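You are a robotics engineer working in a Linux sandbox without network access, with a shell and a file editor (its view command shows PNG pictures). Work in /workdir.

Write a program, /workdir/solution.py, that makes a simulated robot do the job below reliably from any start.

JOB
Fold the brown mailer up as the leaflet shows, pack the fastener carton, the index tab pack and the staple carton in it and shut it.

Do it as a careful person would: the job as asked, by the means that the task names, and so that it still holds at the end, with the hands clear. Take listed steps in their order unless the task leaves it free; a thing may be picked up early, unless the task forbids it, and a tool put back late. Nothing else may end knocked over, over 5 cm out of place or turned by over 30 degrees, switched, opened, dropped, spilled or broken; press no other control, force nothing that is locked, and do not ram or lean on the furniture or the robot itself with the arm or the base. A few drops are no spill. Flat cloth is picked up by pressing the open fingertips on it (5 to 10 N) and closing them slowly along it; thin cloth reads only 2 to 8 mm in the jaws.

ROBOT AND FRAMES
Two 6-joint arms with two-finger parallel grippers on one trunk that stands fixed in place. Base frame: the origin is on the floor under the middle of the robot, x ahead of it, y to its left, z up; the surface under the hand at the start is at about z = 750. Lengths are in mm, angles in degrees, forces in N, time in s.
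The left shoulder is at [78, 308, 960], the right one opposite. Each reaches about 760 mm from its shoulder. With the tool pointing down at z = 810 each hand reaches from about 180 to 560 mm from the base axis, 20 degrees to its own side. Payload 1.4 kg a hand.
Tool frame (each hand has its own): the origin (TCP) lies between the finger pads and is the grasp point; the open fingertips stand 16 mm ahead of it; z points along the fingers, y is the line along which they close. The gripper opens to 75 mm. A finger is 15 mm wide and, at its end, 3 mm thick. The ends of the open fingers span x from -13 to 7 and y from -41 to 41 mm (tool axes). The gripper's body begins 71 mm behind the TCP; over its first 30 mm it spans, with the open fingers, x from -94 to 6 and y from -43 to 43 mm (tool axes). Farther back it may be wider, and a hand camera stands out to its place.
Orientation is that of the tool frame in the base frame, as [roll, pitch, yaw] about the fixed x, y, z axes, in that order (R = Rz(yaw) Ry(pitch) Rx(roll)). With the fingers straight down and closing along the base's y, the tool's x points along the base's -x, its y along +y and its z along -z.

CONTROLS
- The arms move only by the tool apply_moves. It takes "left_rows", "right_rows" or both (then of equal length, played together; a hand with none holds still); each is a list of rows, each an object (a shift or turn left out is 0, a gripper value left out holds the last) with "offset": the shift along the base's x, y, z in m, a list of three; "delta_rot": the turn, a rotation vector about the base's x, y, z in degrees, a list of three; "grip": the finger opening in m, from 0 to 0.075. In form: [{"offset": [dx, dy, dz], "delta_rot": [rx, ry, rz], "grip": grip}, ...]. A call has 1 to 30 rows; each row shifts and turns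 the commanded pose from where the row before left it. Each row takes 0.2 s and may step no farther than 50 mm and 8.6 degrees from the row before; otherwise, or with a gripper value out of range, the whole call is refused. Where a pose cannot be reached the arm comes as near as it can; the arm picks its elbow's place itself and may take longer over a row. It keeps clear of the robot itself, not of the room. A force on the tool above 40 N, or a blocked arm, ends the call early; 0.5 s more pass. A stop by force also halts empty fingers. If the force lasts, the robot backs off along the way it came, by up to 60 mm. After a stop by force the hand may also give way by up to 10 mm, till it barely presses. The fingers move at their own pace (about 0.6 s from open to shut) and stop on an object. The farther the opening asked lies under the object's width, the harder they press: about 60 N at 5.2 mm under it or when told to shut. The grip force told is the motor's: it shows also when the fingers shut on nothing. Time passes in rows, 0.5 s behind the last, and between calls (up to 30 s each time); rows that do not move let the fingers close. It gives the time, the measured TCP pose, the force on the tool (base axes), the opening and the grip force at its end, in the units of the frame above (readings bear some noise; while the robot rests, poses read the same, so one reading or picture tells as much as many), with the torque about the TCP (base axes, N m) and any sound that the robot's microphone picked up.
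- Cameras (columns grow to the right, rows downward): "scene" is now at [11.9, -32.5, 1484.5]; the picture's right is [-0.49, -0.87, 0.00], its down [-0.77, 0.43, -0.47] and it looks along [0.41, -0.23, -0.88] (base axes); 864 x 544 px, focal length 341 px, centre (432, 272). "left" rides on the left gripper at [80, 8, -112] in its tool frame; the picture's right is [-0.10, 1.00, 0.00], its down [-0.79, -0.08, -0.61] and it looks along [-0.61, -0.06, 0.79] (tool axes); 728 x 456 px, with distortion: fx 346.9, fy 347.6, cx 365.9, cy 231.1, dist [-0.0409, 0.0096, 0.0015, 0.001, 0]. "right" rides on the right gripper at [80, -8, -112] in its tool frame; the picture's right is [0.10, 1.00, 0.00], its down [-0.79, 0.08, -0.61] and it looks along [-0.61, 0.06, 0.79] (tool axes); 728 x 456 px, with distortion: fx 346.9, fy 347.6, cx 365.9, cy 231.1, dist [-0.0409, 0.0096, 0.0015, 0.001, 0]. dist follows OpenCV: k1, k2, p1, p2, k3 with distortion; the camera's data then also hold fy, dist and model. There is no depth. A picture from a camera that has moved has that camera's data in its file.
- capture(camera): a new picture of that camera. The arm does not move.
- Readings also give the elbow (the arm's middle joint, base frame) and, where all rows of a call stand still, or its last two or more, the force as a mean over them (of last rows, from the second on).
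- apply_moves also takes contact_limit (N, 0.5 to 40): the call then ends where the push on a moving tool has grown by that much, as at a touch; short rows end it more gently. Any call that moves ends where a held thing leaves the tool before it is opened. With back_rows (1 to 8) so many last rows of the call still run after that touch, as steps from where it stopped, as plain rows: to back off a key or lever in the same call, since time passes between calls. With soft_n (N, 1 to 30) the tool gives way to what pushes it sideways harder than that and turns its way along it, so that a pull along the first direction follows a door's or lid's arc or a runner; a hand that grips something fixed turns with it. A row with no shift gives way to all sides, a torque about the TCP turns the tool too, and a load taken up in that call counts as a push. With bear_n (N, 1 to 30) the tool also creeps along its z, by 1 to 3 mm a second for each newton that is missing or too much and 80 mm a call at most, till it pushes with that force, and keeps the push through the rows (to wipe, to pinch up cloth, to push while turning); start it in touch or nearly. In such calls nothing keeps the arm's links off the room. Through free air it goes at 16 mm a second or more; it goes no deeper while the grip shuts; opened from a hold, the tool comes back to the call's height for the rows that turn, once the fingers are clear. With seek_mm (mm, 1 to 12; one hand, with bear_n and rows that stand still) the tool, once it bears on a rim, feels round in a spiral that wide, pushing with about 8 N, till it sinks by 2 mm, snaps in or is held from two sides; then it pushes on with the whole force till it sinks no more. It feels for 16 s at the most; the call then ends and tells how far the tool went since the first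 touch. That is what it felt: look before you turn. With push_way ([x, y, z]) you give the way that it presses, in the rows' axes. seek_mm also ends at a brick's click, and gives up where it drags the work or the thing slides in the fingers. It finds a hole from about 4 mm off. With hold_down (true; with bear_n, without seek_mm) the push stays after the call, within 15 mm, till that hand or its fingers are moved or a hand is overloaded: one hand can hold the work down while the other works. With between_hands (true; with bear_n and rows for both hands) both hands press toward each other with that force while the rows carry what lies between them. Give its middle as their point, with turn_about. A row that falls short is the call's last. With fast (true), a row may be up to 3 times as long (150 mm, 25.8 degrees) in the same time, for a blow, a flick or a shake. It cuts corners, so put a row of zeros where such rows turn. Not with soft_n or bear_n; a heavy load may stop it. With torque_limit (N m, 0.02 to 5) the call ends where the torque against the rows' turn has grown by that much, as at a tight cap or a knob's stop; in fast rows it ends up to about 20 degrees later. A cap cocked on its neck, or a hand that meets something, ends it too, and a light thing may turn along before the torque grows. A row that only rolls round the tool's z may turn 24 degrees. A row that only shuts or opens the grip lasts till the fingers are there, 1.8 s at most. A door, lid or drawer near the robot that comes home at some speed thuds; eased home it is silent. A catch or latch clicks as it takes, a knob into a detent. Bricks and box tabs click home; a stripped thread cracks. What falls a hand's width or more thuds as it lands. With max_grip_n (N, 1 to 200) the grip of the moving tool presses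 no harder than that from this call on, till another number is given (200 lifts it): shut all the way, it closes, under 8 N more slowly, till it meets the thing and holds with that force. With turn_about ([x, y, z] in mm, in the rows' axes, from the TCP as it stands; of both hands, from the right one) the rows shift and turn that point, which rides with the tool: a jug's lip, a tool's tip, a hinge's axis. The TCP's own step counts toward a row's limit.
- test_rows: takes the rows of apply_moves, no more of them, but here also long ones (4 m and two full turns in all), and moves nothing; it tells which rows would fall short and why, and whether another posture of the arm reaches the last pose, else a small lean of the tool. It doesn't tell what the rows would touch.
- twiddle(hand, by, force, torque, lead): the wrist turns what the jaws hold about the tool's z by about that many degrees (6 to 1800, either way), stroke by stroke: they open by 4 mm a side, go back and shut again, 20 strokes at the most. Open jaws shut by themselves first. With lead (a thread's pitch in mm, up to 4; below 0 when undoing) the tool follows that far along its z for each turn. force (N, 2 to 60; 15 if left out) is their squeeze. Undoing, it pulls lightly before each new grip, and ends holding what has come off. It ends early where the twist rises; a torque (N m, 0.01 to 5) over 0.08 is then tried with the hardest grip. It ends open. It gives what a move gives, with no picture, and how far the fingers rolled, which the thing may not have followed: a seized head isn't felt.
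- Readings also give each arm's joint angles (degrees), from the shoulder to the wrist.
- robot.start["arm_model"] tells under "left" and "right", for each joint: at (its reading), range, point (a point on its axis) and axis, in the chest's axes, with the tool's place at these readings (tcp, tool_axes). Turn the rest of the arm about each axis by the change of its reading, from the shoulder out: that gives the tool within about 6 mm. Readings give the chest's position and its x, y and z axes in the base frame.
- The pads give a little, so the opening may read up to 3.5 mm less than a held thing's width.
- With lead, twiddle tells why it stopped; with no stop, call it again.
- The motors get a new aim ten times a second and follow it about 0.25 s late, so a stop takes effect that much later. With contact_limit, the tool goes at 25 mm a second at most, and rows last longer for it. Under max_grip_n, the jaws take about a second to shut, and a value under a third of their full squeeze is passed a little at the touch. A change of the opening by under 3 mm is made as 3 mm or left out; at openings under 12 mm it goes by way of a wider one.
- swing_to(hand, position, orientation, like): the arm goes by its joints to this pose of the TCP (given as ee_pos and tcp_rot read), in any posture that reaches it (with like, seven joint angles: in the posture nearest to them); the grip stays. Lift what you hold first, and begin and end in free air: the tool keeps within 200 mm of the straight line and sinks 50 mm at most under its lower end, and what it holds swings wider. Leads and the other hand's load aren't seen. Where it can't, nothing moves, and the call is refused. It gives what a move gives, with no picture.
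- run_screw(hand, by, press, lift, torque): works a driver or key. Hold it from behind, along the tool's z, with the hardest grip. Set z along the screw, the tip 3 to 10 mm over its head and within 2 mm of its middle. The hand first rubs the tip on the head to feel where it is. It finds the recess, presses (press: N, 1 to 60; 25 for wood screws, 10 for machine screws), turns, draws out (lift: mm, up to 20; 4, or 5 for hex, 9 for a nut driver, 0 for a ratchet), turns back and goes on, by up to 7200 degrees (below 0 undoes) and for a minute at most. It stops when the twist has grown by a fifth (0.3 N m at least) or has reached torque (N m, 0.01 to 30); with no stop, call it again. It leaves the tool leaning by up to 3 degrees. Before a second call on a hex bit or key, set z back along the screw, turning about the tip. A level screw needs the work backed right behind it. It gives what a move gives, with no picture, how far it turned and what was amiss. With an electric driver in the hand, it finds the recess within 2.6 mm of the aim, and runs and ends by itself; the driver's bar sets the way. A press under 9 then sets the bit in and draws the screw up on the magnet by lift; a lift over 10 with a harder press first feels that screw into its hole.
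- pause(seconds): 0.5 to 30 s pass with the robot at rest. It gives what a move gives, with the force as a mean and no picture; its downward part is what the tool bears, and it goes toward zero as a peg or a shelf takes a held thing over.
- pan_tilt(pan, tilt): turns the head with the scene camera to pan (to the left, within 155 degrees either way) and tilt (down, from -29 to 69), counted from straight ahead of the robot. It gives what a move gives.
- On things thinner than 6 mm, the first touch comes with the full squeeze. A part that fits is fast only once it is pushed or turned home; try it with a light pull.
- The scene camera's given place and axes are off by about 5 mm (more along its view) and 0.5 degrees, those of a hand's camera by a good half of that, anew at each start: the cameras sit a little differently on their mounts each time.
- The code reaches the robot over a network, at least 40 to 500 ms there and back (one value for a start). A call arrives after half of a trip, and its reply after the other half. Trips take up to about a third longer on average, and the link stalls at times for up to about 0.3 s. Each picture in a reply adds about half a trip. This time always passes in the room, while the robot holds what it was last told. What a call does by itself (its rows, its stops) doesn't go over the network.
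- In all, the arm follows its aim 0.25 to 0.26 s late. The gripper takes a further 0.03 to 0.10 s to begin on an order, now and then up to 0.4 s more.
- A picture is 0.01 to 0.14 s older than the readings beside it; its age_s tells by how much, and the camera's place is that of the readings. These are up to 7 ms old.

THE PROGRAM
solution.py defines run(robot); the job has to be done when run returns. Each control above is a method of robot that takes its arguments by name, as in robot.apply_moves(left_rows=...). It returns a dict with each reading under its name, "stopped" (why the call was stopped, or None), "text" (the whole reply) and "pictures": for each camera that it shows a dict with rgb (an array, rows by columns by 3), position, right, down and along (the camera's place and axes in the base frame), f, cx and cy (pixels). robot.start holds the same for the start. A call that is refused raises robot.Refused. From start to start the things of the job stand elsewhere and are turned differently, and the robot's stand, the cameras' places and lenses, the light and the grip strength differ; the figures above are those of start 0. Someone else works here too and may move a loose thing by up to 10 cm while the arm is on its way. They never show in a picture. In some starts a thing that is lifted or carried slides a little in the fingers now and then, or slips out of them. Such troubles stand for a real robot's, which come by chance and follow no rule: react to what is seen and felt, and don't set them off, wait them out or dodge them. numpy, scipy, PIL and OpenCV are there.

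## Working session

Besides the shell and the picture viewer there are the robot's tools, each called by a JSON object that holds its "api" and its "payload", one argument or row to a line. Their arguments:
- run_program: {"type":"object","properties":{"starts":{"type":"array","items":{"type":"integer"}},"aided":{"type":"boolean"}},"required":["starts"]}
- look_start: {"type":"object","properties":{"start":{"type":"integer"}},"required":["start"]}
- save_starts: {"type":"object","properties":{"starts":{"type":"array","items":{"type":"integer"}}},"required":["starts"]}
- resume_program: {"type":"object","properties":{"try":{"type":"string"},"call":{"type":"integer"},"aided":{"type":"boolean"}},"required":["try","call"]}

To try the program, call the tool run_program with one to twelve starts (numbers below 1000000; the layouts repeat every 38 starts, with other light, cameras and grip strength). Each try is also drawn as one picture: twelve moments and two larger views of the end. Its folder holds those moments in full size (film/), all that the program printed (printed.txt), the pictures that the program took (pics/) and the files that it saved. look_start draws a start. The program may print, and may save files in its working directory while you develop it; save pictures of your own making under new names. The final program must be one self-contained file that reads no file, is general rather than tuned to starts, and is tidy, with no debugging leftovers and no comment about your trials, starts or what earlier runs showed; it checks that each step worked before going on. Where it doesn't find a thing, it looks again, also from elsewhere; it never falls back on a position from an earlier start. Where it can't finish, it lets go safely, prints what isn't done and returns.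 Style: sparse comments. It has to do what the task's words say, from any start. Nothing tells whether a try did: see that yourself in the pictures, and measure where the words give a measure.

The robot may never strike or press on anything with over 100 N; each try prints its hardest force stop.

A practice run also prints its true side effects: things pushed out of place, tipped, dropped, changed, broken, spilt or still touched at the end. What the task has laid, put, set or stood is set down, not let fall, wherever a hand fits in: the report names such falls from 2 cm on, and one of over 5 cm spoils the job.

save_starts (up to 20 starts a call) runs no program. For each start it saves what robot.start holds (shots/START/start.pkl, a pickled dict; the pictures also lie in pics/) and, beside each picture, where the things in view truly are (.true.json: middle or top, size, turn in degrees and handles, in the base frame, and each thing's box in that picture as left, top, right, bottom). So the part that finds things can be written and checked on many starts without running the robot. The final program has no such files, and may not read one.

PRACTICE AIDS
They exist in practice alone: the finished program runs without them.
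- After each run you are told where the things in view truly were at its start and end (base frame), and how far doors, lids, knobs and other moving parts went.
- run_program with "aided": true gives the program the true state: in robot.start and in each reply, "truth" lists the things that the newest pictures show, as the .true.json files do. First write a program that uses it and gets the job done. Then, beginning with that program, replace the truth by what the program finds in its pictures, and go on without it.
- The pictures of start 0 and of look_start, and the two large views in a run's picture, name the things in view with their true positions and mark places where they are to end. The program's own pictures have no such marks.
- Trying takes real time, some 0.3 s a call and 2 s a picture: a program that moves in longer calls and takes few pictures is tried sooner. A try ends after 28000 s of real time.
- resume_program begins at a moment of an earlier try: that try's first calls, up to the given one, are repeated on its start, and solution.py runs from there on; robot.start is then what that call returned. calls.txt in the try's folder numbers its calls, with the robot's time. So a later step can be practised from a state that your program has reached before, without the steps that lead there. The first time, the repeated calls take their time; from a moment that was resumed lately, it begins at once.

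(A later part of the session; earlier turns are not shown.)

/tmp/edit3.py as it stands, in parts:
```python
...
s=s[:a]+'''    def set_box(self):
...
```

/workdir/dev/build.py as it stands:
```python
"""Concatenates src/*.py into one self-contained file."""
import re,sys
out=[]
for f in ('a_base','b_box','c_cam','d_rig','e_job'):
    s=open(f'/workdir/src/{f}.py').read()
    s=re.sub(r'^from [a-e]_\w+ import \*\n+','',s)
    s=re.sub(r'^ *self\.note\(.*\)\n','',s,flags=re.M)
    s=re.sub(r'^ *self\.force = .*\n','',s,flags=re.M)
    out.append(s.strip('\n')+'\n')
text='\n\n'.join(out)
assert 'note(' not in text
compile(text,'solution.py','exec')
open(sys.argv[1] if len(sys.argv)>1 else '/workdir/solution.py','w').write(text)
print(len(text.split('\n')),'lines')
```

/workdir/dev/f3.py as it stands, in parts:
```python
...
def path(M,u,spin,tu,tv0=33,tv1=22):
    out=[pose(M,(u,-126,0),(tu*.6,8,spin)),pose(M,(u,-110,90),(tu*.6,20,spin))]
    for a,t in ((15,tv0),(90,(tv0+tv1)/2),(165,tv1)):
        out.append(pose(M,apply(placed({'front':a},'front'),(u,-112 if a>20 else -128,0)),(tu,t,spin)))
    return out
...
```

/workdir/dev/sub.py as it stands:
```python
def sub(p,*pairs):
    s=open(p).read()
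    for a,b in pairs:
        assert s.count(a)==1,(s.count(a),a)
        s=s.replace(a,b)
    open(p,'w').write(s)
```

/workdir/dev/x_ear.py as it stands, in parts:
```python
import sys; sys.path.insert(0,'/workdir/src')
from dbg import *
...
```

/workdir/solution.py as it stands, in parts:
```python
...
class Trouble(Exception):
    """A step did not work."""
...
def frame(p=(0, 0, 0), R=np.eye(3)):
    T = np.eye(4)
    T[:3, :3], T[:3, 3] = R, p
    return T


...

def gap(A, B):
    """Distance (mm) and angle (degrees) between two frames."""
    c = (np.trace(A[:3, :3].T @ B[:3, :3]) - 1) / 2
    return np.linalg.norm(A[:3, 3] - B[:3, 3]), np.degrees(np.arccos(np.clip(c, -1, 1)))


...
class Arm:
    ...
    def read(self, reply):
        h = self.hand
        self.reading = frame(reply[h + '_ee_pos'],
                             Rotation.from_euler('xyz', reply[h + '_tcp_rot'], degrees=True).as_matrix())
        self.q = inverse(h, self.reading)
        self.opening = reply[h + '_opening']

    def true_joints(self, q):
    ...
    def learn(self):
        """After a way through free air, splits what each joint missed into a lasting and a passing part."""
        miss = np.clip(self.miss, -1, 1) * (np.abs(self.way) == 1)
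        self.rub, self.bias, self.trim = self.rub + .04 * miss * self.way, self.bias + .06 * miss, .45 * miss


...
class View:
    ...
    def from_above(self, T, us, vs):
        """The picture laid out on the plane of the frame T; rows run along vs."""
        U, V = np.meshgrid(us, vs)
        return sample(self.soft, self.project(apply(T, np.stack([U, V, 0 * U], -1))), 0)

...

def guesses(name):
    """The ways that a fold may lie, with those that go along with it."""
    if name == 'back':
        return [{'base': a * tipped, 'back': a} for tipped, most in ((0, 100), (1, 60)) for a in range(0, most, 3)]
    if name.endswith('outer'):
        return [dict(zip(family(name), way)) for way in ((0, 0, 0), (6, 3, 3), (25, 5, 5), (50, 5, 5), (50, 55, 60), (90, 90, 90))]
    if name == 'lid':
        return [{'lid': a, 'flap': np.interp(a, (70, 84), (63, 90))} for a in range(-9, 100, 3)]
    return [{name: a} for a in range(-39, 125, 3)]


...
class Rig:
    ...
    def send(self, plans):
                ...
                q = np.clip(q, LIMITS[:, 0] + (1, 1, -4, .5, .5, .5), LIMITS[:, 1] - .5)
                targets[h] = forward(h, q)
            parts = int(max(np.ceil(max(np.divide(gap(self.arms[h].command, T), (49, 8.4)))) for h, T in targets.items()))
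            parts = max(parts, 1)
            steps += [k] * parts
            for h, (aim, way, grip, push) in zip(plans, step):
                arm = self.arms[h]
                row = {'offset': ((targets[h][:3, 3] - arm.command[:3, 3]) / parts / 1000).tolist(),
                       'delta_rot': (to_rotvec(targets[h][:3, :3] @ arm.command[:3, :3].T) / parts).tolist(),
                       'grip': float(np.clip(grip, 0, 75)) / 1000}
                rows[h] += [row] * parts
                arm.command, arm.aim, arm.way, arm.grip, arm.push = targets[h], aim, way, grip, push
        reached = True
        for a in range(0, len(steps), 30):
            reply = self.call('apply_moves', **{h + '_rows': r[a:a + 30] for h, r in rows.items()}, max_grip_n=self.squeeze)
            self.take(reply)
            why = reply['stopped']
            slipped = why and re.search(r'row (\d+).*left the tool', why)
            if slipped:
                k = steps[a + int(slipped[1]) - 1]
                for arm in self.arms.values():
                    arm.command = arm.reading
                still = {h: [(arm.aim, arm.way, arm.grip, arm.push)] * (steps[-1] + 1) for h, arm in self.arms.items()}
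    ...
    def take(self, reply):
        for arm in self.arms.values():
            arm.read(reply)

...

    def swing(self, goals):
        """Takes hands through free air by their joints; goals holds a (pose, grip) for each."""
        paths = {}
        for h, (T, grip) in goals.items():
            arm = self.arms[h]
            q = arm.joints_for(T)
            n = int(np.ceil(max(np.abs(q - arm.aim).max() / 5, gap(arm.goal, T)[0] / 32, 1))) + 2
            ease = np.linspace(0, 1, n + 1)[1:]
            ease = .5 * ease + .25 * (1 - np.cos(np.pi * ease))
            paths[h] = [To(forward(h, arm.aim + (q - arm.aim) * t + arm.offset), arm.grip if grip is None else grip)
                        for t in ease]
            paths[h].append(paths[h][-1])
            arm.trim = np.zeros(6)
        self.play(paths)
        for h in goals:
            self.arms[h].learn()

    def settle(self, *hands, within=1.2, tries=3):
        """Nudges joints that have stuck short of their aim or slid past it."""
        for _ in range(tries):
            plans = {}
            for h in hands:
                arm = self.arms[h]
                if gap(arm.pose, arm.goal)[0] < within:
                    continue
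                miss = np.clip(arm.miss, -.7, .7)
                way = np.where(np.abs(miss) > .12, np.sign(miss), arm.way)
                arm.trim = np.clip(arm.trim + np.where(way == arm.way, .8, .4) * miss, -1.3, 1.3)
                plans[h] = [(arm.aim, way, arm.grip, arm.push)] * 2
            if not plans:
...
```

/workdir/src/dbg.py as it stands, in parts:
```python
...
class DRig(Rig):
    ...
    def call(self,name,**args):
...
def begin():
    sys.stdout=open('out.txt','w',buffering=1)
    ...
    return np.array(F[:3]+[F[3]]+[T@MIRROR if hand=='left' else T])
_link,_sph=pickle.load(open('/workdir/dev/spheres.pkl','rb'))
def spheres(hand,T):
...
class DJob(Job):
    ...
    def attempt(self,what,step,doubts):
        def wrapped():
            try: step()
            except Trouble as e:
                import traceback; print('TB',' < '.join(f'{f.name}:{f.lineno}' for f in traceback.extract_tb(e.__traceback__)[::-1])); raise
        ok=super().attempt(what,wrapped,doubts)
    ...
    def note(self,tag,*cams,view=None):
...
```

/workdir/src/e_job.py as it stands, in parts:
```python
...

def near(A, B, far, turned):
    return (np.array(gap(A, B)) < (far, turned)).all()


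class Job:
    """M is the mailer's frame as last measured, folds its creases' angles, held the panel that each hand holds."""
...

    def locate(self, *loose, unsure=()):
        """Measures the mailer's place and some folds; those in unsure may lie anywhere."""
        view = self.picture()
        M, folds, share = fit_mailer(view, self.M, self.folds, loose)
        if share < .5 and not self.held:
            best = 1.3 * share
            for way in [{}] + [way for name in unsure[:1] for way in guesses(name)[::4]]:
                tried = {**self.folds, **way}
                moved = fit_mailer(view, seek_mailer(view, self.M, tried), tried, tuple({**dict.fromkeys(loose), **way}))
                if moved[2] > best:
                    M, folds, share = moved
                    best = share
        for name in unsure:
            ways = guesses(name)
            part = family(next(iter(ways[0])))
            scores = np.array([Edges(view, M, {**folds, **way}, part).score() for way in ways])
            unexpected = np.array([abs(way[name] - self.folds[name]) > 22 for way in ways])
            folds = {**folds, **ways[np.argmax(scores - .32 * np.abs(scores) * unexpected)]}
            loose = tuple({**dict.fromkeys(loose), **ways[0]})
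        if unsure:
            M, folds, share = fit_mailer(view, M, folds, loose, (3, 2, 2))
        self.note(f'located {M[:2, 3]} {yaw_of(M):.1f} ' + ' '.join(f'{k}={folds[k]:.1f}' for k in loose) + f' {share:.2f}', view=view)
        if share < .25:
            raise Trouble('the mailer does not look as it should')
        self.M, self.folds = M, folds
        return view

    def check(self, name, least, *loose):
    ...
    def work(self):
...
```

```bash
cd /workdir && grep -ln "def swing" src/*.py; grep -ln "def seek_mailer" src/*.py; cat dev/sub.py; python3 - <<'E'
import sys,glob; sys.path.insert(0,'/workdir/dev')
from sub import sub
def where(t): return next(f for f in sorted(glob.glob('/workdir/src/[a-e]*.py')) if t in open(f).read())
sub(where("self.opening = reply[h + '_opening']"),("""        self.opening = reply[h + '_opening']
""","""        self.opening, self.posture = reply[h + '_opening'], list(reply[h + '_joint angles'])
"""))
sub(where('def swing(self'),("""        for h in goals:
            self.arms[h].learn()
""","""        for h in goals:
            arm = self.arms[h]
            if near(arm.pose, arm.goal, 8, 4):
                arm.learn()
            else:
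                self.anchor(h)

    def anchor(self, hand):
        \"\"\"Rows are steps from the commanded pose, which the robot may reset at a jolt; this sets it outright.\"\"\"
        arm = self.arms[hand]
        angles = Rotation.from_matrix(arm.command[:3, :3]).as_euler('xyz', degrees=True)
        self.take(self.call('swing_to', hand=hand, position=arm.command[:3, 3].tolist(), orientation=angles.tolist(),
                            like=arm.posture))
        self.settle(hand)
"""))
near='''def near(A, B, far, turned):
    return (np.array(gap(A, B)) < (far, turned)).all()


'''
sub(where(near),(near,''))
f=where('def gap('); s=open(f).read(); i=s.index('def gap('); j=s.index('\n\n\n',i)+3; open(f,'w').write(s[:j]+near+s[j:])
sub(where('def guesses('),('def guesses(name):','''def top_is_even(view, M):
    """A shut lid shows as one unbroken face; by its edges alone it may pass for one whose flap stands on the rim."""
    top = view.from_above(M @ frame((0, 0, 68)), np.arange(-60, 61, 3.), np.arange(-46, 47, 2.))
    return np.ptp(np.median(np.log(top.mean(-1) + 6), 1)) < .16


def guesses(name):'''))
sub(where('def locate('),("""            raise Trouble('the mailer does not look as it should')
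""","""            raise Trouble('the mailer does not look as it should')
        if 'lid' in unsure and top_is_even(view, M):
            folds = {**folds, 'lid': 90, 'flap': 90}
"""))
E
diff -r old/src_083 src | grep -v pycache | head -70; grep -n "unsure=" src/e_job.py
cat > dev/x_drift.py <<'E'
import sys; sys.path.insert(0,'/workdir/src')
from dbg import *
import traceback
class R(DRig):
    def anchor(self,h):
        a=self.arms[h]; b=gap(a.pose,a.goal); super().anchor(h); print('ANCHOR',self.n,h,np.round(b,1),np.round(gap(a.pose,a.goal),1))
class F(DJob):
    once=True
    def steps(self): return super().steps()[:4]
    def lift_back_ear(self,s,pose):
        if self.once:
            self.once=False; print('FAULT')
            self.rig.take(self.rig.call('apply_moves',left_rows=[{'offset':[-.008,.010,.010]}],right_rows=[{'offset':[.004,0,.022],'delta_rot':[-1,1.5,0]}]))
        super().lift_back_ear(s,pose)
def run(robot):
    begin(); job=F(R(robot))
    try: job.work()
    except Exception as e:
        print('TB',' < '.join(f'{f.name}:{f.lineno}' for f in traceback.extract_tb(e.__traceback__)[::-1]),repr(e)); job.note('FAILED','scene')
E
cp dev/x_drift.py solution.py
```

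```text
src/c_cam.py
src/d_rig.py
src/c_cam.py
def sub(p,*pairs):
    s=open(p).read()
    for a,b in pairs:
        assert s.count(a)==1,(s.count(a),a)
        s=s.replace(a,b)
    open(p,'w').write(s)
diff -r old/src_083/a_base.py src/a_base.py
91a92,95
> def near(A, B, far, turned):
>     return (np.array(gap(A, B)) < (far, turned)).all()
> 
> 
218c222
<         self.opening = reply[h + '_opening']
---
>         self.opening, self.posture = reply[h + '_opening'], list(reply[h + '_joint angles'])
diff -r old/src_083/c_cam.py src/c_cam.py
357a358,363
> def top_is_even(view, M):
>     """A shut lid shows as one unbroken face; by its edges alone it may pass for one whose flap stands on the rim."""
>     top = view.from_above(M @ frame((0, 0, 68)), np.arange(-60, 61, 3.), np.arange(-46, 47, 2.))
>     return np.ptp(np.median(np.log(top.mean(-1) + 6), 1)) < .16
> 
> 
diff -r old/src_083/d_rig.py src/d_rig.py
135c135,147
<             self.arms[h].learn()
---
>             arm = self.arms[h]
>             if near(arm.pose, arm.goal, 8, 4):
>                 arm.learn()
>             else:
>                 self.anchor(h)
> 
>     def anchor(self, hand):
>         """Rows are steps from the commanded pose, which the robot may reset at a jolt; this sets it outright."""
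>         arm = self.arms[hand]
>         angles = Rotation.from_matrix(arm.command[:3, :3]).as_euler('xyz', degrees=True)
>         self.take(self.call('swing_to', hand=hand, position=arm.command[:3, 3].tolist(), orientation=angles.tolist(),
>                             like=arm.posture))
>         self.settle(hand)
diff -r old/src_083/e_job.py src/e_job.py
38,41d37
< def near(A, B, far, turned):
<     return (np.array(gap(A, B)) < (far, turned)).all()
< 
< 
217a214,215
>         if 'lid' in unsure and top_is_even(view, M):
>             folds = {**folds, 'lid': 90, 'flap': 90}
190:    def locate(self, *loose, unsure=()):
220:        self.locate(*loose, unsure=(name,))
327:        self.locate(unsure=('back',))
458:            self.locate(unsure=('back',))
1049:                    self.locate(unsure=doubts)
```

{"api": "run_program", "payload": {
  "starts": [222],
  "aided": true
}}

```text
start 222: the program ran to its end; ended at 318 s after 152 calls; force stops 0; side effects: mailer front is still touched; picture: runs/093_start222/film.png
truly, at the start (base frame, mm): brown mailer middle [364.0, -225.0, 751.0], turned -77.0 degrees; fastener carton middle [340.0, 140.0, 766.0], turned -93.0 degrees; brown mailer inside top [368.0, -224.0, 753.0], turned -77.0 degrees; index tab pack middle [425.0, 140.0, 766.0], turned -90.0 degrees; staple carton middle [510.0, 140.0, 766.0], turned -87.0 degrees; goods board middle [425.0, 140.0, 754.0], turned -90.0 degrees; brown mailer left inner wall middle [320.0, -26.0, 751.0], turned to 0.0 degrees (shut 90.0, open 0.0); brown mailer left wall top middle [328.0, -63.0, 751.0], turned to 0.0 degrees (shut 90.0, open 0.0); brown mailer left front ear middle [251.0, -131.0, 751.0], turned to -0.0 degrees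 (shut 90.0, open 0.0); brown mailer front wall middle [275.0, -244.0, 751.0], turned to 0.0 degrees (shut 90.0, open 0.0); brown mailer left outer wall middle [337.0, -100.0, 751.0], turned to -0.0 degrees (shut 90.0, open 0.0); brown mailer left back ear middle [428.0, -92.0, 751.0], turned to 0.0 degrees (shut 90.0, open 0.0); brown mailer back wall middle [454.0, -205.0, 751.0], turned to -0.0 degrees (shut 90.0, open 0.0); brown mailer right front ear middle [301.0, -357.0, 751.0], turned to -0.0 degrees (shut 90.0, open 0.0); stationery drawer middle [364.0, 150.0, 637.0], slid to 0.0 (shut 0.0, open 270.0); brown mailer right outer wall middle [392.0, -349.0, 751.0], turned to -0.0 degrees (shut 90.0, open 0.0)
truly, at the end (base frame, mm): brown mailer middle [391.0, -223.0, 751.0], turned -83.0 degrees; fastener carton middle [340.0, 140.0, 766.0], turned -93.0 degrees; brown mailer inside top [395.0, -223.0, 753.0], turned -83.0 degrees; index tab pack middle [425.0, 140.0, 766.0], turned -90.0 degrees; staple carton middle [510.0, 140.0, 766.0], turned -87.0 degrees; brown mailer front wall middle [333.0, -230.0, 786.0], turned to 88.7 degrees (shut 90.0, open 0.0); brown mailer right front ear middle [335.0, -343.0, 784.0], turned to -26.5 degrees (shut 90.0, open 0.0); brown mailer right outer wall middle [406.0, -350.0, 752.0], turned to 0.1 degrees (shut 90.0, open 0.0); brown mailer left front ear middle [349.0, -139.0, 785.0], turned to 94.1 degrees (shut 90.0, open 0.0); brown mailer right wall top middle [410.0, -388.0, 752.0], turned to -0.1 degrees (shut 90.0, open 0.0); brown mailer back wall middle [482.0, -213.0, 758.0], turned to 11.4 degrees (shut 90.0, open 0.0); brown mailer right back ear middle [494.0, -328.0, 758.0], turned to 0.0 degrees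 (shut 90.0, open 0.0); brown mailer right inner wall middle [414.0, -425.0, 752.0], turned to 0.1 degrees (shut 90.0, open 0.0); brown mailer left outer wall middle [377.0, -96.0, 752.0], turned to 0.1 degrees (shut 90.0, open 0.0); brown mailer left back ear middle [466.0, -125.0, 783.0], turned to 93.1 degrees (shut 90.0, open 0.0); brown mailer left wall top middle [372.0, -58.0, 752.0], turned to -0.0 degrees (shut 90.0, open 0.0)
truly, parts that move: brown mailer left inner wall turns from 90 (shut) to 0 (open) degrees: 0 at the start, 0 to 0 on the way, -0 at the end; brown mailer left wall top turns from 90 (shut) to 0 (open) degrees: 0 at the start, 0 to 0 on the way, -0 at the end; brown mailer left front ear turns from 90 (shut) to 0 (open) degrees: -0 at the start, -55 to 158.5 on the way, 94.1 at the end; brown mailer front wall turns from 90 (shut) to 0 (open) degrees: 0 at the start, 0 to 154.1 on the way, 88.7 at the end; brown mailer left outer wall turns from 90 (shut) to 0 (open) degrees: -0 at the start, -0 to 3.7 on the way, 0.1 at the end; brown mailer left back ear turns from 90 (shut) to 0 (open) degrees: 0 at the start, -0.5 to 156.7 on the way, 93.1 at the end; brown mailer back wall turns from 90 (shut) to 0 (open) degrees: -0 at the start, -0 to 36.2 on the way, 11.4 at the end; brown mailer right front ear turns from 90 (shut) to 0 (open) degrees: -0 at the start, -49.7 to -0 on the way, -26.5 at the end
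```

```bash
cd /workdir && cp old/solution_084.py solution.py; grep -E "ANCHOR|FAULT|TB|Trouble|checkpoint|located|!!|done|shut" runs/093*/out.txt | cut -c1-200; cat runs/093*/printed.txt
```

```text
== checkpoint s1 at call 62
   !! 81 FORCE left 26 [-1.4  2.6 25.4] crease:407 crease_front_wall:481
   !! 82 FORCE left 27 [-0.9  3.2 26.3] crease:409 crease_front_wall:481
   !! 84 FORCE left 26 [-1.5  2.5 25.5] park:65 crease:413
#87 201s located [ 388.8 -231.5] -53.8 base=10.1 back=10.1 left front ear=-29.3 right front ear=-26.0 front=90.3 0.91: M=397,-223,763 -52 t11 B=10.9 lfe=-29.4 rfe=-26.6 
== checkpoint s2 at call 87
#90 208s located [ 387.9 -231.4] -53.8 back=11.1 front=89.4 0.86: M=396,-223,751 -52 t0 B=11.1 rfe=-26.6  R[44.4 23.8 -0.5]o0
FAULT
ANCHOR 96 left [16.2  0.4] [3.1 0.5]
#121 261s located [ 388.6 -231.2] -54.8 back=10.1 front=89.2 left back ear=90.6 0.85: M=396,-223,751 -53 t0 B=10.1 rfe=-26.5 lbe=93.2  R[45.1 22.6  1.2]o0
== checkpoint s3 at call 121
ANCHOR 126 right [22.  2.] [0.5 0.5]
#127 270s located [ 389.4 -231.5] -54.8 base=9.6 back=9.5 front=90.2 0.87: M=397,-222,762 -53 t11 B=10.6 lfe=-29.4 rfe=-26.5 
#134 283s located [ 384.  -231.1] -84.7 back=10.9 front=86.6 0.74: M=391,-223,752 -83 t0 B=11.4 lfe=-29.4 rfe=-26.5 lbe=93.1  R[ 34.  -65.1  40.4]o2
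#152 318s located [ 384.2 -230.7] -85.3 back=10.9 front=86.7 left front ear=94.5 0.74: M=391,-223,751 -83 t0 B=11.4 lfe=94.1 rfe=-26.5 lbe=93.1  R[ 34.7 -61.7  40.1]o2
== checkpoint s4 at call 152
The mailer is folded, packed and shut.
```

```bash
cd /workdir && python3 dev/build.py && python3 -m py_compile solution.py && python3 dev/dry.py 2>&1 | tail -2 | cut -c1-200; python3 -m pyflakes solution.py 2>&1 | head; cp solution.py old/solution_094.py; cp -r src old/src_094; diff old/solution_084.py solution.py | grep -c '^[<>]'
```

```text
1997 lines
                                                             ~~~~~^^^^^^^^^^^^^^^^^^^^^
KeyError: 'left_joint angles'
python3.13: No module named pyflakes
32
```

{"api": "run_program", "payload": {
  "starts": [224,225,226,227,228,229,230,231,232,233,234,235]
}}

```text
start 224: the program ran to its end; ended at 1068 s after 529 calls; force stops 0; side effects: none; picture: runs/094_start224/film.png
truly, at the start (base frame, mm): brown mailer middle [444.0, -225.0, 751.0], turned -57.0 degrees; fastener carton middle [390.0, 190.0, 766.0], turned -93.0 degrees; brown mailer inside top [447.0, -223.0, 753.0], turned -57.0 degrees; index tab pack middle [475.0, 190.0, 766.0], turned -90.0 degrees; staple carton middle [560.0, 190.0, 766.0], turned -87.0 degrees; brown mailer left front ear middle [305.0, -176.0, 751.0], turned to -0.0 degrees (shut 90.0, open 0.0); brown mailer left outer wall middle [375.0, -117.0, 751.0], turned to -0.0 degrees (shut 90.0, open 0.0); brown mailer front wall middle [367.0, -274.0, 751.0], turned to 0.0 degrees (shut 90.0, open 0.0); brown mailer left wall top middle [355.0, -85.0, 751.0], turned to 0.0 degrees (shut 90.0, open 0.0); brown mailer left inner wall middle [335.0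, -54.0, 751.0], turned to 0.0 degrees (shut 90.0, open 0.0); brown mailer left back ear middle [458.0, -79.0, 751.0], turned to 0.0 degrees (shut 90.0, open 0.0); brown mailer back wall middle [522.0, -175.0, 751.0], turned to -0.0 degrees (shut 90.0, open 0.0); brown mailer right front ear middle [430.0, -371.0, 751.0], turned to -0.0 degrees (shut 90.0, open 0.0); brown mailer right outer wall middle [513.0, -333.0, 751.0], turned to -0.0 degrees (shut 90.0, open 0.0); brown mailer left lid wing middle [540.0, -36.0, 751.0], turned to 0.0 degrees (shut 90.0, open 0.0); brown mailer right back ear middle [583.0, -273.0, 751.0], turned to 0.0 degrees (shut 90.0, open 0.0)
truly, at the end (base frame, mm): brown mailer middle [380.0, -112.0, 751.0], turned -82.0 degrees; staple carton middle [383.0, -114.0, 794.0], turned -82.0 degrees; brown mailer right front ear middle [360.0, -206.0, 785.0], turned to 89.5 degrees (shut 90.0, open 0.0); brown mailer right wall top middle [392.0, -201.0, 821.0], turned to 83.6 degrees (shut 90.0, open 0.0); brown mailer right outer wall middle [393.0, -204.0, 786.0], turned to 89.6 degrees (shut 90.0, open 0.0); brown mailer right inner wall middle [392.0, -197.0, 787.0], turned to 95.8 degrees (shut 90.0, open 0.0); brown mailer right lid wing middle [392.0, -189.0, 793.0], turned to 97.9 degrees (shut 90.0, open 0.0); brown mailer front wall middle [322.0, -120.0, 786.0], turned to 89.3 degrees (shut 90.0, open 0.0); brown mailer tuck flap middle [325.0, -119.0, 785.0], turned to 88.4 degrees (shut 90.0, open 0.0); goods board middle [475.0, 190.0, 754.0], turned -90.0 degrees; cleaning drawer middle [413.0, -600.0, 637.0], slid to 0.0 (shut 0.0, open 270.0); brown mailer lid middle [380.0, -112.0, 818.0], turned to 91.3 degrees (shut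 90.0, open 0.0); stationery drawer middle [414.0, 200.0, 637.0], slid to 0.0 (shut 0.0, open 270.0); brown mailer back wall middle [436.0, -104.0, 786.0], turned to 91.1 degrees (shut 90.0, open 0.0)
truly, parts that move: brown mailer left front ear turns from 90 (shut) to 0 (open) degrees: -0 at the start, -56 to 158.3 on the way, 89.8 at the end; brown mailer left outer wall turns from 90 (shut) to 0 (open) degrees: -0 at the start, -0.8 to 90.4 on the way, 89.6 at the end; brown mailer front wall turns from 90 (shut) to 0 (open) degrees: 0 at the start, 0 to 154.4 on the way, 89.3 at the end; brown mailer left wall top turns from 90 (shut) to 0 (open) degrees: 0 at the start, 0 to 97.9 on the way, 83.9 at the end; brown mailer left inner wall turns from 90 (shut) to 0 (open) degrees: 0 at the start, 0 to 109.8 on the way, 95.5 at the end; brown mailer left back ear turns from 90 (shut) to 0 (open) degrees: 0 at the start, 0 to 165.4 on the way, 89.5 at the end; brown mailer back wall turns from 90 (shut) to 0 (open) degrees: -0 at the start, -0 to 91.1 on the way, 91.1 at the end; brown mailer right front ear turns from 90 (shut) to 0 (open) degrees: -0 at the start, -50.3 to 161.9 on the way, 89.5 at the end
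The mailer is folded, packed and shut.

start 225: the program ran to its end; ended at 1034 s after 523 calls; force stops 0; side effects: none; picture: runs/094_start225/film.png
truly, at the start (base frame, mm): brown mailer middle [403.0, -65.0, 751.0], turned -105.0 degrees; fastener carton middle [390.0, 290.0, 766.0], turned -93.0 degrees; brown mailer inside top [407.0, -66.0, 753.0], turned -105.0 degrees; index tab pack middle [475.0, 290.0, 766.0], turned -90.0 degrees; staple carton middle [560.0, 290.0, 766.0], turned -87.0 degrees; brown mailer front wall middle [314.0, -41.0, 751.0], turned to 0.0 degrees (shut 90.0, open 0.0); brown mailer right front ear middle [285.0, -152.0, 751.0], turned to -0.0 degrees (shut 90.0, open 0.0); brown mailer left front ear middle [346.0, 71.0, 751.0], turned to -0.0 degrees (shut 90.0, open 0.0); goods board middle [475.0, 290.0, 754.0], turned -90.0 degrees; brown mailer right outer wall middle [369.0, -188.0, 751.0], turned to -0.0 degrees (shut 90.0, open 0.0); brown mailer left inner wall middle [457.0, 131.0, 751.0], turned to 0.0 degrees (shut 90.0, open 0.0); brown mailer left outer wall middle [437.0, 58.0, 751.0], turned to -0.0 degrees (shut 90.0, open 0.0); brown mailer right wall top middle [359.0, -225.0, 751.0], turned to 0.0 degrees (shut 90.0, open 0.0); brown mailer left wall top middle [447.0, 95.0, 751.0], turned to 0.0 degrees (shut 90.0, open 0.0); brown mailer back wall middle [492.0, -89.0, 751.0], turned to -0.0 degrees (shut 90.0, open 0.0); brown mailer right inner wall middle [349.0, -261.0, 751.0], turned to 0.0 degrees (shut 90.0, open 0.0)
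truly, at the end (base frame, mm): brown mailer middle [411.0, -103.0, 751.0], turned -82.0 degrees; staple carton middle [413.0, -113.0, 794.0], turned -82.0 degrees; brown mailer right front ear middle [392.0, -197.0, 785.0], turned to 89.5 degrees (shut 90.0, open 0.0); brown mailer right wall top middle [424.0, -193.0, 821.0], turned to 84.6 degrees (shut 90.0, open 0.0); goods board middle [475.0, 290.0, 754.0], turned -90.0 degrees; brown mailer right outer wall middle [424.0, -196.0, 786.0], turned to 89.6 degrees (shut 90.0, open 0.0); brown mailer right inner wall middle [423.0, -189.0, 787.0], turned to 94.8 degrees (shut 90.0, open 0.0); brown mailer right lid wing middle [424.0, -181.0, 793.0], turned to 97.0 degrees (shut 90.0, open 0.0); cleaning drawer middle [414.0, -500.0, 637.0], slid to 0.0 (shut 0.0, open 270.0); stationery drawer middle [414.0, 300.0, 637.0], slid to 0.0 (shut 0.0, open 270.0); brown mailer front wall middle [353.0, -112.0, 786.0], turned to 89.3 degrees (shut 90.0, open 0.0); brown mailer lid middle [411.0, -103.0, 818.0], turned to 91.3 degrees (shut 90.0, open 0.0); brown mailer back wall middle [467.0, -95.0, 786.0], turned to 91.1 degrees (shut 90.0, open 0.0)
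truly, parts that move: brown mailer front wall turns from 90 (shut) to 0 (open) degrees: 0 at the start, 0 to 154.2 on the way, 89.3 at the end; brown mailer right front ear turns from 90 (shut) to 0 (open) degrees: -0 at the start, -50.3 to 157.5 on the way, 89.5 at the end; brown mailer left front ear turns from 90 (shut) to 0 (open) degrees: -0 at the start, -55.5 to 158.6 on the way, 89.7 at the end; brown mailer right outer wall turns from 90 (shut) to 0 (open) degrees: -0 at the start, -0 to 90.4 on the way, 89.6 at the end; brown mailer left inner wall turns from 90 (shut) to 0 (open) degrees: 0 at the start, 0 to 109.4 on the way, 96.9 at the end; brown mailer left outer wall turns from 90 (shut) to 0 (open) degrees: -0 at the start, -1.4 to 90.4 on the way, 89.6 at the end; brown mailer right wall top turns from 90 (shut) to 0 (open) degrees: 0 at the start, -0.1 to 98.1 on the way, 84.6 at the end; brown mailer left wall top turns from 90 (shut) to 0 (open) degrees: 0 at the start, 0 to 96.2 on the way, 82.4 at the end
The mailer is folded, packed and shut.

start 226: the program ran to its end; ended at 1154 s after 557 calls; force stops 0; side effects: none; picture: runs/094_start226/film.png
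truly, at the start (base frame, mm): brown mailer middle [392.0, -262.0, 751.0], turned -83.0 degrees; fastener carton middle [350.0, 98.0, 766.0], turned -92.0 degrees; brown mailer inside top [396.0, -261.0, 753.0], turned -83.0 degrees; index tab pack middle [435.0, 100.0, 766.0], turned -89.0 degrees; staple carton middle [520.0, 102.0, 766.0], turned -85.0 degrees; brown mailer front wall middle [301.0, -274.0, 751.0], turned to 0.0 degrees (shut 90.0, open 0.0); brown mailer left front ear middle [287.0, -159.0, 751.0], turned to -0.0 degrees (shut 90.0, open 0.0); brown mailer left outer wall middle [375.0, -135.0, 751.0], turned to -0.0 degrees (shut 90.0, open 0.0); brown mailer right front ear middle [317.0, -388.0, 751.0], turned to -0.0 degrees (shut 90.0, open 0.0); brown mailer left wall top middle [371.0, -97.0, 751.0], turned to 0.0 degrees (shut 90.0, open 0.0); brown mailer back wall middle [483.0, -250.0, 751.0], turned to -0.0 degrees (shut 90.0, open 0.0); brown mailer right outer wall middle [408.0, -389.0, 751.0], turned to -0.0 degrees (shut 90.0, open 0.0); brown mailer left back ear middle [467.0, -136.0, 751.0], turned to 0.0 degrees (shut 90.0, open 0.0); brown mailer left inner wall middle [366.0, -60.0, 751.0], turned to 0.0 degrees (shut 90.0, open 0.0); brown mailer right wall top middle [413.0, -426.0, 751.0], turned to 0.0 degrees (shut 90.0, open 0.0); brown mailer right back ear middle [496.0, -365.0, 751.0], turned to 0.0 degrees (shut 90.0, open 0.0)
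truly, at the end (base frame, mm): brown mailer middle [367.0, -121.0, 751.0], turned -70.0 degrees; fastener carton middle [371.0, -121.0, 761.0], turned -69.0 degrees; brown mailer inside top [370.0, -120.0, 753.0], turned -70.0 degrees; index tab pack middle [435.0, 99.0, 766.0], turned -89.0 degrees; staple carton middle [520.0, 101.0, 766.0], turned -85.0 degrees; brown mailer right front ear middle [367.0, -217.0, 785.0], turned to 89.5 degrees (shut 90.0, open 0.0); brown mailer right wall top middle [398.0, -206.0, 821.0], turned to 83.6 degrees (shut 90.0, open 0.0); brown mailer right outer wall middle [399.0, -209.0, 786.0], turned to 89.6 degrees (shut 90.0, open 0.0); brown mailer right inner wall middle [396.0, -203.0, 787.0], turned to 95.8 degrees (shut 90.0, open 0.0); brown mailer right lid wing middle [460.0, -202.0, 876.0], turned to 0.0 degrees (shut 90.0, open 0.0); brown mailer front wall middle [312.0, -141.0, 786.0], turned to 89.1 degrees (shut 90.0, open 0.0); brown mailer tuck flap middle [426.0, -100.0, 963.0], turned to 0.1 degrees (shut 90.0, open 0.0); brown mailer lid middle [423.0, -101.0, 876.0], turned to -1.1 degrees (shut 90.0, open 0.0); brown mailer back wall middle [421.0, -101.0, 786.0], turned to 89.1 degrees (shut 90.0, open 0.0); cleaning drawer middle [363.0, -700.0, 637.0], slid to 0.0 (shut 0.0, open 270.0); brown mailer left wall top middle [336.0, -37.0, 821.0], turned to 84.4 degrees (shut 90.0, open 0.0)
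truly, parts that move: brown mailer front wall turns from 90 (shut) to 0 (open) degrees: 0 at the start, -0.7 to 154.4 on the way, 89.1 at the end; brown mailer left front ear turns from 90 (shut) to 0 (open) degrees: -0 at the start, -56.2 to 159 on the way, 89.7 at the end; brown mailer left outer wall turns from 90 (shut) to 0 (open) degrees: -0 at the start, -0.3 to 90.4 on the way, 89.6 at the end; brown mailer right front ear turns from 90 (shut) to 0 (open) degrees: -0 at the start, -50.1 to 164 on the way, 89.5 at the end; brown mailer left wall top turns from 90 (shut) to 0 (open) degrees: 0 at the start, 0 to 97.8 on the way, 84.4 at the end; brown mailer back wall turns from 90 (shut) to 0 (open) degrees: -0 at the start, -0 to 92.4 on the way, 89.1 at the end; brown mailer right outer wall turns from 90 (shut) to 0 (open) degrees: -0 at the start, -0 to 90.5 on the way, 89.6 at the end; brown mailer left back ear turns from 90 (shut) to 0 (open) degrees: 0 at the start, -0.9 to 161.7 on the way, 89.7 at the end
Trouble with packing the index tab pack: the index tab pack does not get into the hand.
Trouble with packing the index tab pack: the index tab pack does not get into the hand.
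Trouble with packing the index tab pack: the index tab pack does not get into the hand.
Trouble with packing the index tab pack: the index tab pack does not get into the hand.
Not done: packing the index tab pack, packing the staple carton, the right wing, the tuck flap, the left wing, shutting the lid.

start 227: the program ran to its end; ended at 1052 s after 531 calls; force stops 0; side effects: none; picture: runs/094_start227/film.png
truly, at the start (base frame, mm): brown mailer middle [445.0, -273.0, 751.0], turned -87.0 degrees; fastener carton middle [423.0, 101.0, 766.0], turned -94.0 degrees; brown mailer inside top [449.0, -273.0, 753.0], turned -87.0 degrees; index tab pack middle [508.0, 100.0, 766.0], turned -90.0 degrees; staple carton middle [593.0, 100.0, 766.0], turned -87.0 degrees; brown mailer front wall middle [353.0, -278.0, 751.0], turned to 0.0 degrees (shut 90.0, open 0.0); brown mailer left front ear middle [348.0, -162.0, 751.0], turned to -0.0 degrees (shut 90.0, open 0.0); brown mailer left outer wall middle [438.0, -145.0, 751.0], turned to -0.0 degrees (shut 90.0, open 0.0); brown mailer right front ear middle [361.0, -393.0, 751.0], turned to -0.0 degrees (shut 90.0, open 0.0); brown mailer left wall top middle [436.0, -107.0, 751.0], turned to 0.0 degrees (shut 90.0, open 0.0); brown mailer left inner wall middle [434.0, -70.0, 751.0], turned to 0.0 degrees (shut 90.0, open 0.0); brown mailer right outer wall middle [452.0, -401.0, 751.0], turned to -0.0 degrees (shut 90.0, open 0.0); brown mailer back wall middle [537.0, -268.0, 751.0], turned to -0.0 degrees (shut 90.0, open 0.0); brown mailer left back ear middle [529.0, -152.0, 751.0], turned to 0.0 degrees (shut 90.0, open 0.0); brown mailer right wall top middle [454.0,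 -438.0, 751.0], turned to 0.0 degrees (shut 90.0, open 0.0); brown mailer right back ear middle [542.0, -383.0, 751.0], turned to 0.0 degrees (shut 90.0, open 0.0)
truly, at the end (base frame, mm): brown mailer middle [399.0, -105.0, 751.0], turned -82.0 degrees; brown mailer inside top [403.0, -105.0, 753.0], turned -82.0 degrees; staple carton middle [400.0, -126.0, 794.0], turned -85.0 degrees; brown mailer right front ear middle [379.0, -199.0, 785.0], turned to 89.5 degrees (shut 90.0, open 0.0); brown mailer right wall top middle [411.0, -195.0, 821.0], turned to 82.7 degrees (shut 90.0, open 0.0); brown mailer right outer wall middle [411.0, -198.0, 786.0], turned to 89.6 degrees (shut 90.0, open 0.0); brown mailer right inner wall middle [410.0, -191.0, 787.0], turned to 96.7 degrees (shut 90.0, open 0.0); brown mailer right lid wing middle [411.0, -183.0, 793.0], turned to 96.5 degrees (shut 90.0, open 0.0); brown mailer front wall middle [342.0, -113.0, 786.0], turned to 89.3 degrees (shut 90.0, open 0.0); brown mailer tuck flap middle [344.0, -112.0, 785.0], turned to 88.4 degrees (shut 90.0, open 0.0); brown mailer lid middle [399.0, -105.0, 818.0], turned to 91.3 degrees (shut 90.0, open 0.0); brown mailer back wall middle [455.0, -98.0, 786.0], turned to 91.1 degrees (shut 90.0, open 0.0)
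truly, parts that move: brown mailer front wall turns from 90 (shut) to 0 (open) degrees: 0 at the start, 0 to 154.5 on the way, 89.3 at the end; brown mailer left front ear turns from 90 (shut) to 0 (open) degrees: -0 at the start, -56.6 to 160.8 on the way, 89.5 at the end; brown mailer left outer wall turns from 90 (shut) to 0 (open) degrees: -0 at the start, -1.3 to 90.4 on the way, 89.6 at the end; brown mailer right front ear turns from 90 (shut) to 0 (open) degrees: -0 at the start, -50.9 to 162.2 on the way, 89.5 at the end; brown mailer left wall top turns from 90 (shut) to 0 (open) degrees: 0 at the start, 0 to 98.1 on the way, 82.5 at the end; brown mailer left inner wall turns from 90 (shut) to 0 (open) degrees: 0 at the start, 0 to 102.3 on the way, 96.8 at the end; brown mailer right outer wall turns from 90 (shut) to 0 (open) degrees: -0 at the start, -0.3 to 90.4 on the way, 89.6 at the end; brown mailer back wall turns from 90 (shut) to 0 (open) degrees: -0 at the start, -0 to 91.1 on the way, 91.1 at the end
The mailer is folded, packed and shut.

start 228: the program ran to its end; ended at 1004 s after 528 calls; force stops 0; side effects: none; picture: runs/094_start228/film.png
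truly, at the start (base frame, mm): brown mailer middle [455.0, -299.0, 751.0], turned -12.0 degrees; fastener carton middle [379.0, 147.0, 766.0], turned -94.0 degrees; brown mailer inside top [456.0, -295.0, 753.0], turned -12.0 degrees; index tab pack middle [464.0, 147.0, 766.0], turned -90.0 degrees; staple carton middle [549.0, 147.0, 766.0], turned -87.0 degrees; brown mailer left back ear middle [362.0, -186.0, 751.0], turned to 0.0 degrees (shut 90.0, open 0.0); brown mailer left outer wall middle [330.0, -272.0, 751.0], turned to -0.0 degrees (shut 90.0, open 0.0); brown mailer left wall top middle [293.0, -264.0, 751.0], turned to -0.0 degrees (shut 90.0, open 0.0); brown mailer left inner wall middle [257.0, -255.0, 751.0], turned to -0.0 degrees (shut 90.0, open 0.0); brown mailer left lid wing middle [390.0, -98.0, 751.0], turned to 0.0 degrees (shut 90.0, open 0.0); brown mailer back wall middle [475.0, -209.0, 751.0], turned to -0.0 degrees (shut 90.0, open 0.0); brown mailer left front ear middle [323.0, -363.0, 751.0], turned to -0.0 degrees (shut 90.0, open 0.0); brown mailer lid middle [495.0, -121.0, 751.0], turned to 0.0 degrees (shut 90.0, open 0.0); brown mailer front wall middle [435.0, -389.0, 751.0], turned to 0.0 degrees (shut 90.0, open 0.0); brown mailer tuck flap middle [513.0, -37.0, 751.0], turned to -0.0 degrees (shut 90.0, open 0.0); brown mailer right back ear middle [588.0, -236.0, 751.0], turned to 0.0 degrees (shut 90.0, open 0.0)
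truly, at the end (base frame, mm): brown mailer middle [414.0, -102.0, 751.0], turned -81.0 degrees; staple carton middle [418.0, -105.0, 794.0], turned -77.0 degrees; brown mailer right front ear middle [396.0, -196.0, 785.0], turned to 89.5 degrees (shut 90.0, open 0.0); brown mailer right wall top middle [428.0, -191.0, 821.0], turned to 82.3 degrees (shut 90.0, open 0.0); brown mailer right outer wall middle [428.0, -194.0, 786.0], turned to 89.6 degrees (shut 90.0, open 0.0); brown mailer right inner wall middle [427.0, -187.0, 787.0], turned to 97.0 degrees (shut 90.0, open 0.0); brown mailer right lid wing middle [428.0, -180.0, 793.0], turned to 96.1 degrees (shut 90.0, open 0.0); brown mailer front wall middle [357.0, -111.0, 786.0], turned to 89.3 degrees (shut 90.0, open 0.0); brown mailer tuck flap middle [360.0, -110.0, 785.0], turned to 88.4 degrees (shut 90.0, open 0.0); brown mailer lid middle [415.0, -102.0, 818.0], turned to 91.3 degrees (shut 90.0, open 0.0); cleaning drawer middle [413.0, -650.0, 637.0], slid to 0.0 (shut 0.0, open 270.0); goods board middle [464.0, 147.0, 754.0], turned -90.0 degrees; brown mailer back wall middle [471.0, -93.0, 786.0], turned to 91.1 degrees (shut 90.0, open 0.0)
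truly, parts that move: brown mailer left back ear turns from 90 (shut) to 0 (open) degrees: 0 at the start, -0.8 to 166.9 on the way, 89.5 at the end; brown mailer left outer wall turns from 90 (shut) to 0 (open) degrees: -0 at the start, -1.1 to 90.4 on the way, 89.6 at the end; brown mailer left wall top turns from 90 (shut) to 0 (open) degrees: -0 at the start, -0 to 97.7 on the way, 84.3 at the end; brown mailer left inner wall turns from 90 (shut) to 0 (open) degrees: -0 at the start, -0 to 103.7 on the way, 95.1 at the end; brown mailer left lid wing turns from 90 (shut) to 0 (open) degrees: 0 at the start, 0 to 166.8 on the way, 97.2 at the end; brown mailer back wall turns from 90 (shut) to 0 (open) degrees: -0 at the start, -0 to 91.5 on the way, 91.1 at the end; brown mailer left front ear turns from 90 (shut) to 0 (open) degrees: -0 at the start, -54.5 to 155.8 on the way, 89.5 at the end; brown mailer lid turns from 90 (shut) to 0 (open) degrees: 0 at the start, -8.1 to 91.3 on the way, 91.3 at the end
The mailer is folded, packed and shut.

start 229: the program ran to its end; ended at 1145 s after 525 calls; force stops 0; side effects: none; picture: runs/094_start229/film.png
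truly, at the start (base frame, mm): brown mailer middle [374.0, -171.0, 751.0], turned -98.0 degrees; fastener carton middle [305.0, 196.0, 766.0], turned -94.0 degrees; brown mailer inside top [378.0, -172.0, 753.0], turned -98.0 degrees; index tab pack middle [390.0, 196.0, 766.0], turned -91.0 degrees; staple carton middle [475.0, 195.0, 766.0], turned -87.0 degrees; brown mailer front wall middle [284.0, -158.0, 751.0], turned to 0.0 degrees (shut 90.0, open 0.0); brown mailer left front ear middle [301.0, -44.0, 751.0], turned to -0.0 degrees (shut 90.0, open 0.0); goods board middle [390.0, 196.0, 754.0], turned -91.0 degrees; brown mailer left outer wall middle [392.0, -44.0, 751.0], turned to -0.0 degrees (shut 90.0, open 0.0); brown mailer left wall top middle [398.0, -7.0, 751.0], turned to 0.0 degrees (shut 90.0, open 0.0); brown mailer left inner wall middle [403.0, 30.0, 751.0], turned to 0.0 degrees (shut 90.0, open 0.0); brown mailer right front ear middle [269.0, -273.0, 751.0], turned to -0.0 degrees (shut 90.0, open 0.0); brown mailer back wall middle [466.0, -184.0, 751.0], turned to -0.0 degrees (shut 90.0, open 0.0); brown mailer left back ear middle [480.0, -69.0, 751.0], turned to 0.0 degrees (shut 90.0, open 0.0); brown mailer right outer wall middle [357.0, -298.0, 751.0], turned to -0.0 degrees (shut 90.0, open 0.0); brown mailer right wall top middle [351.0, -335.0, 751.0], turned to 0.0 degrees (shut 90.0, open 0.0)
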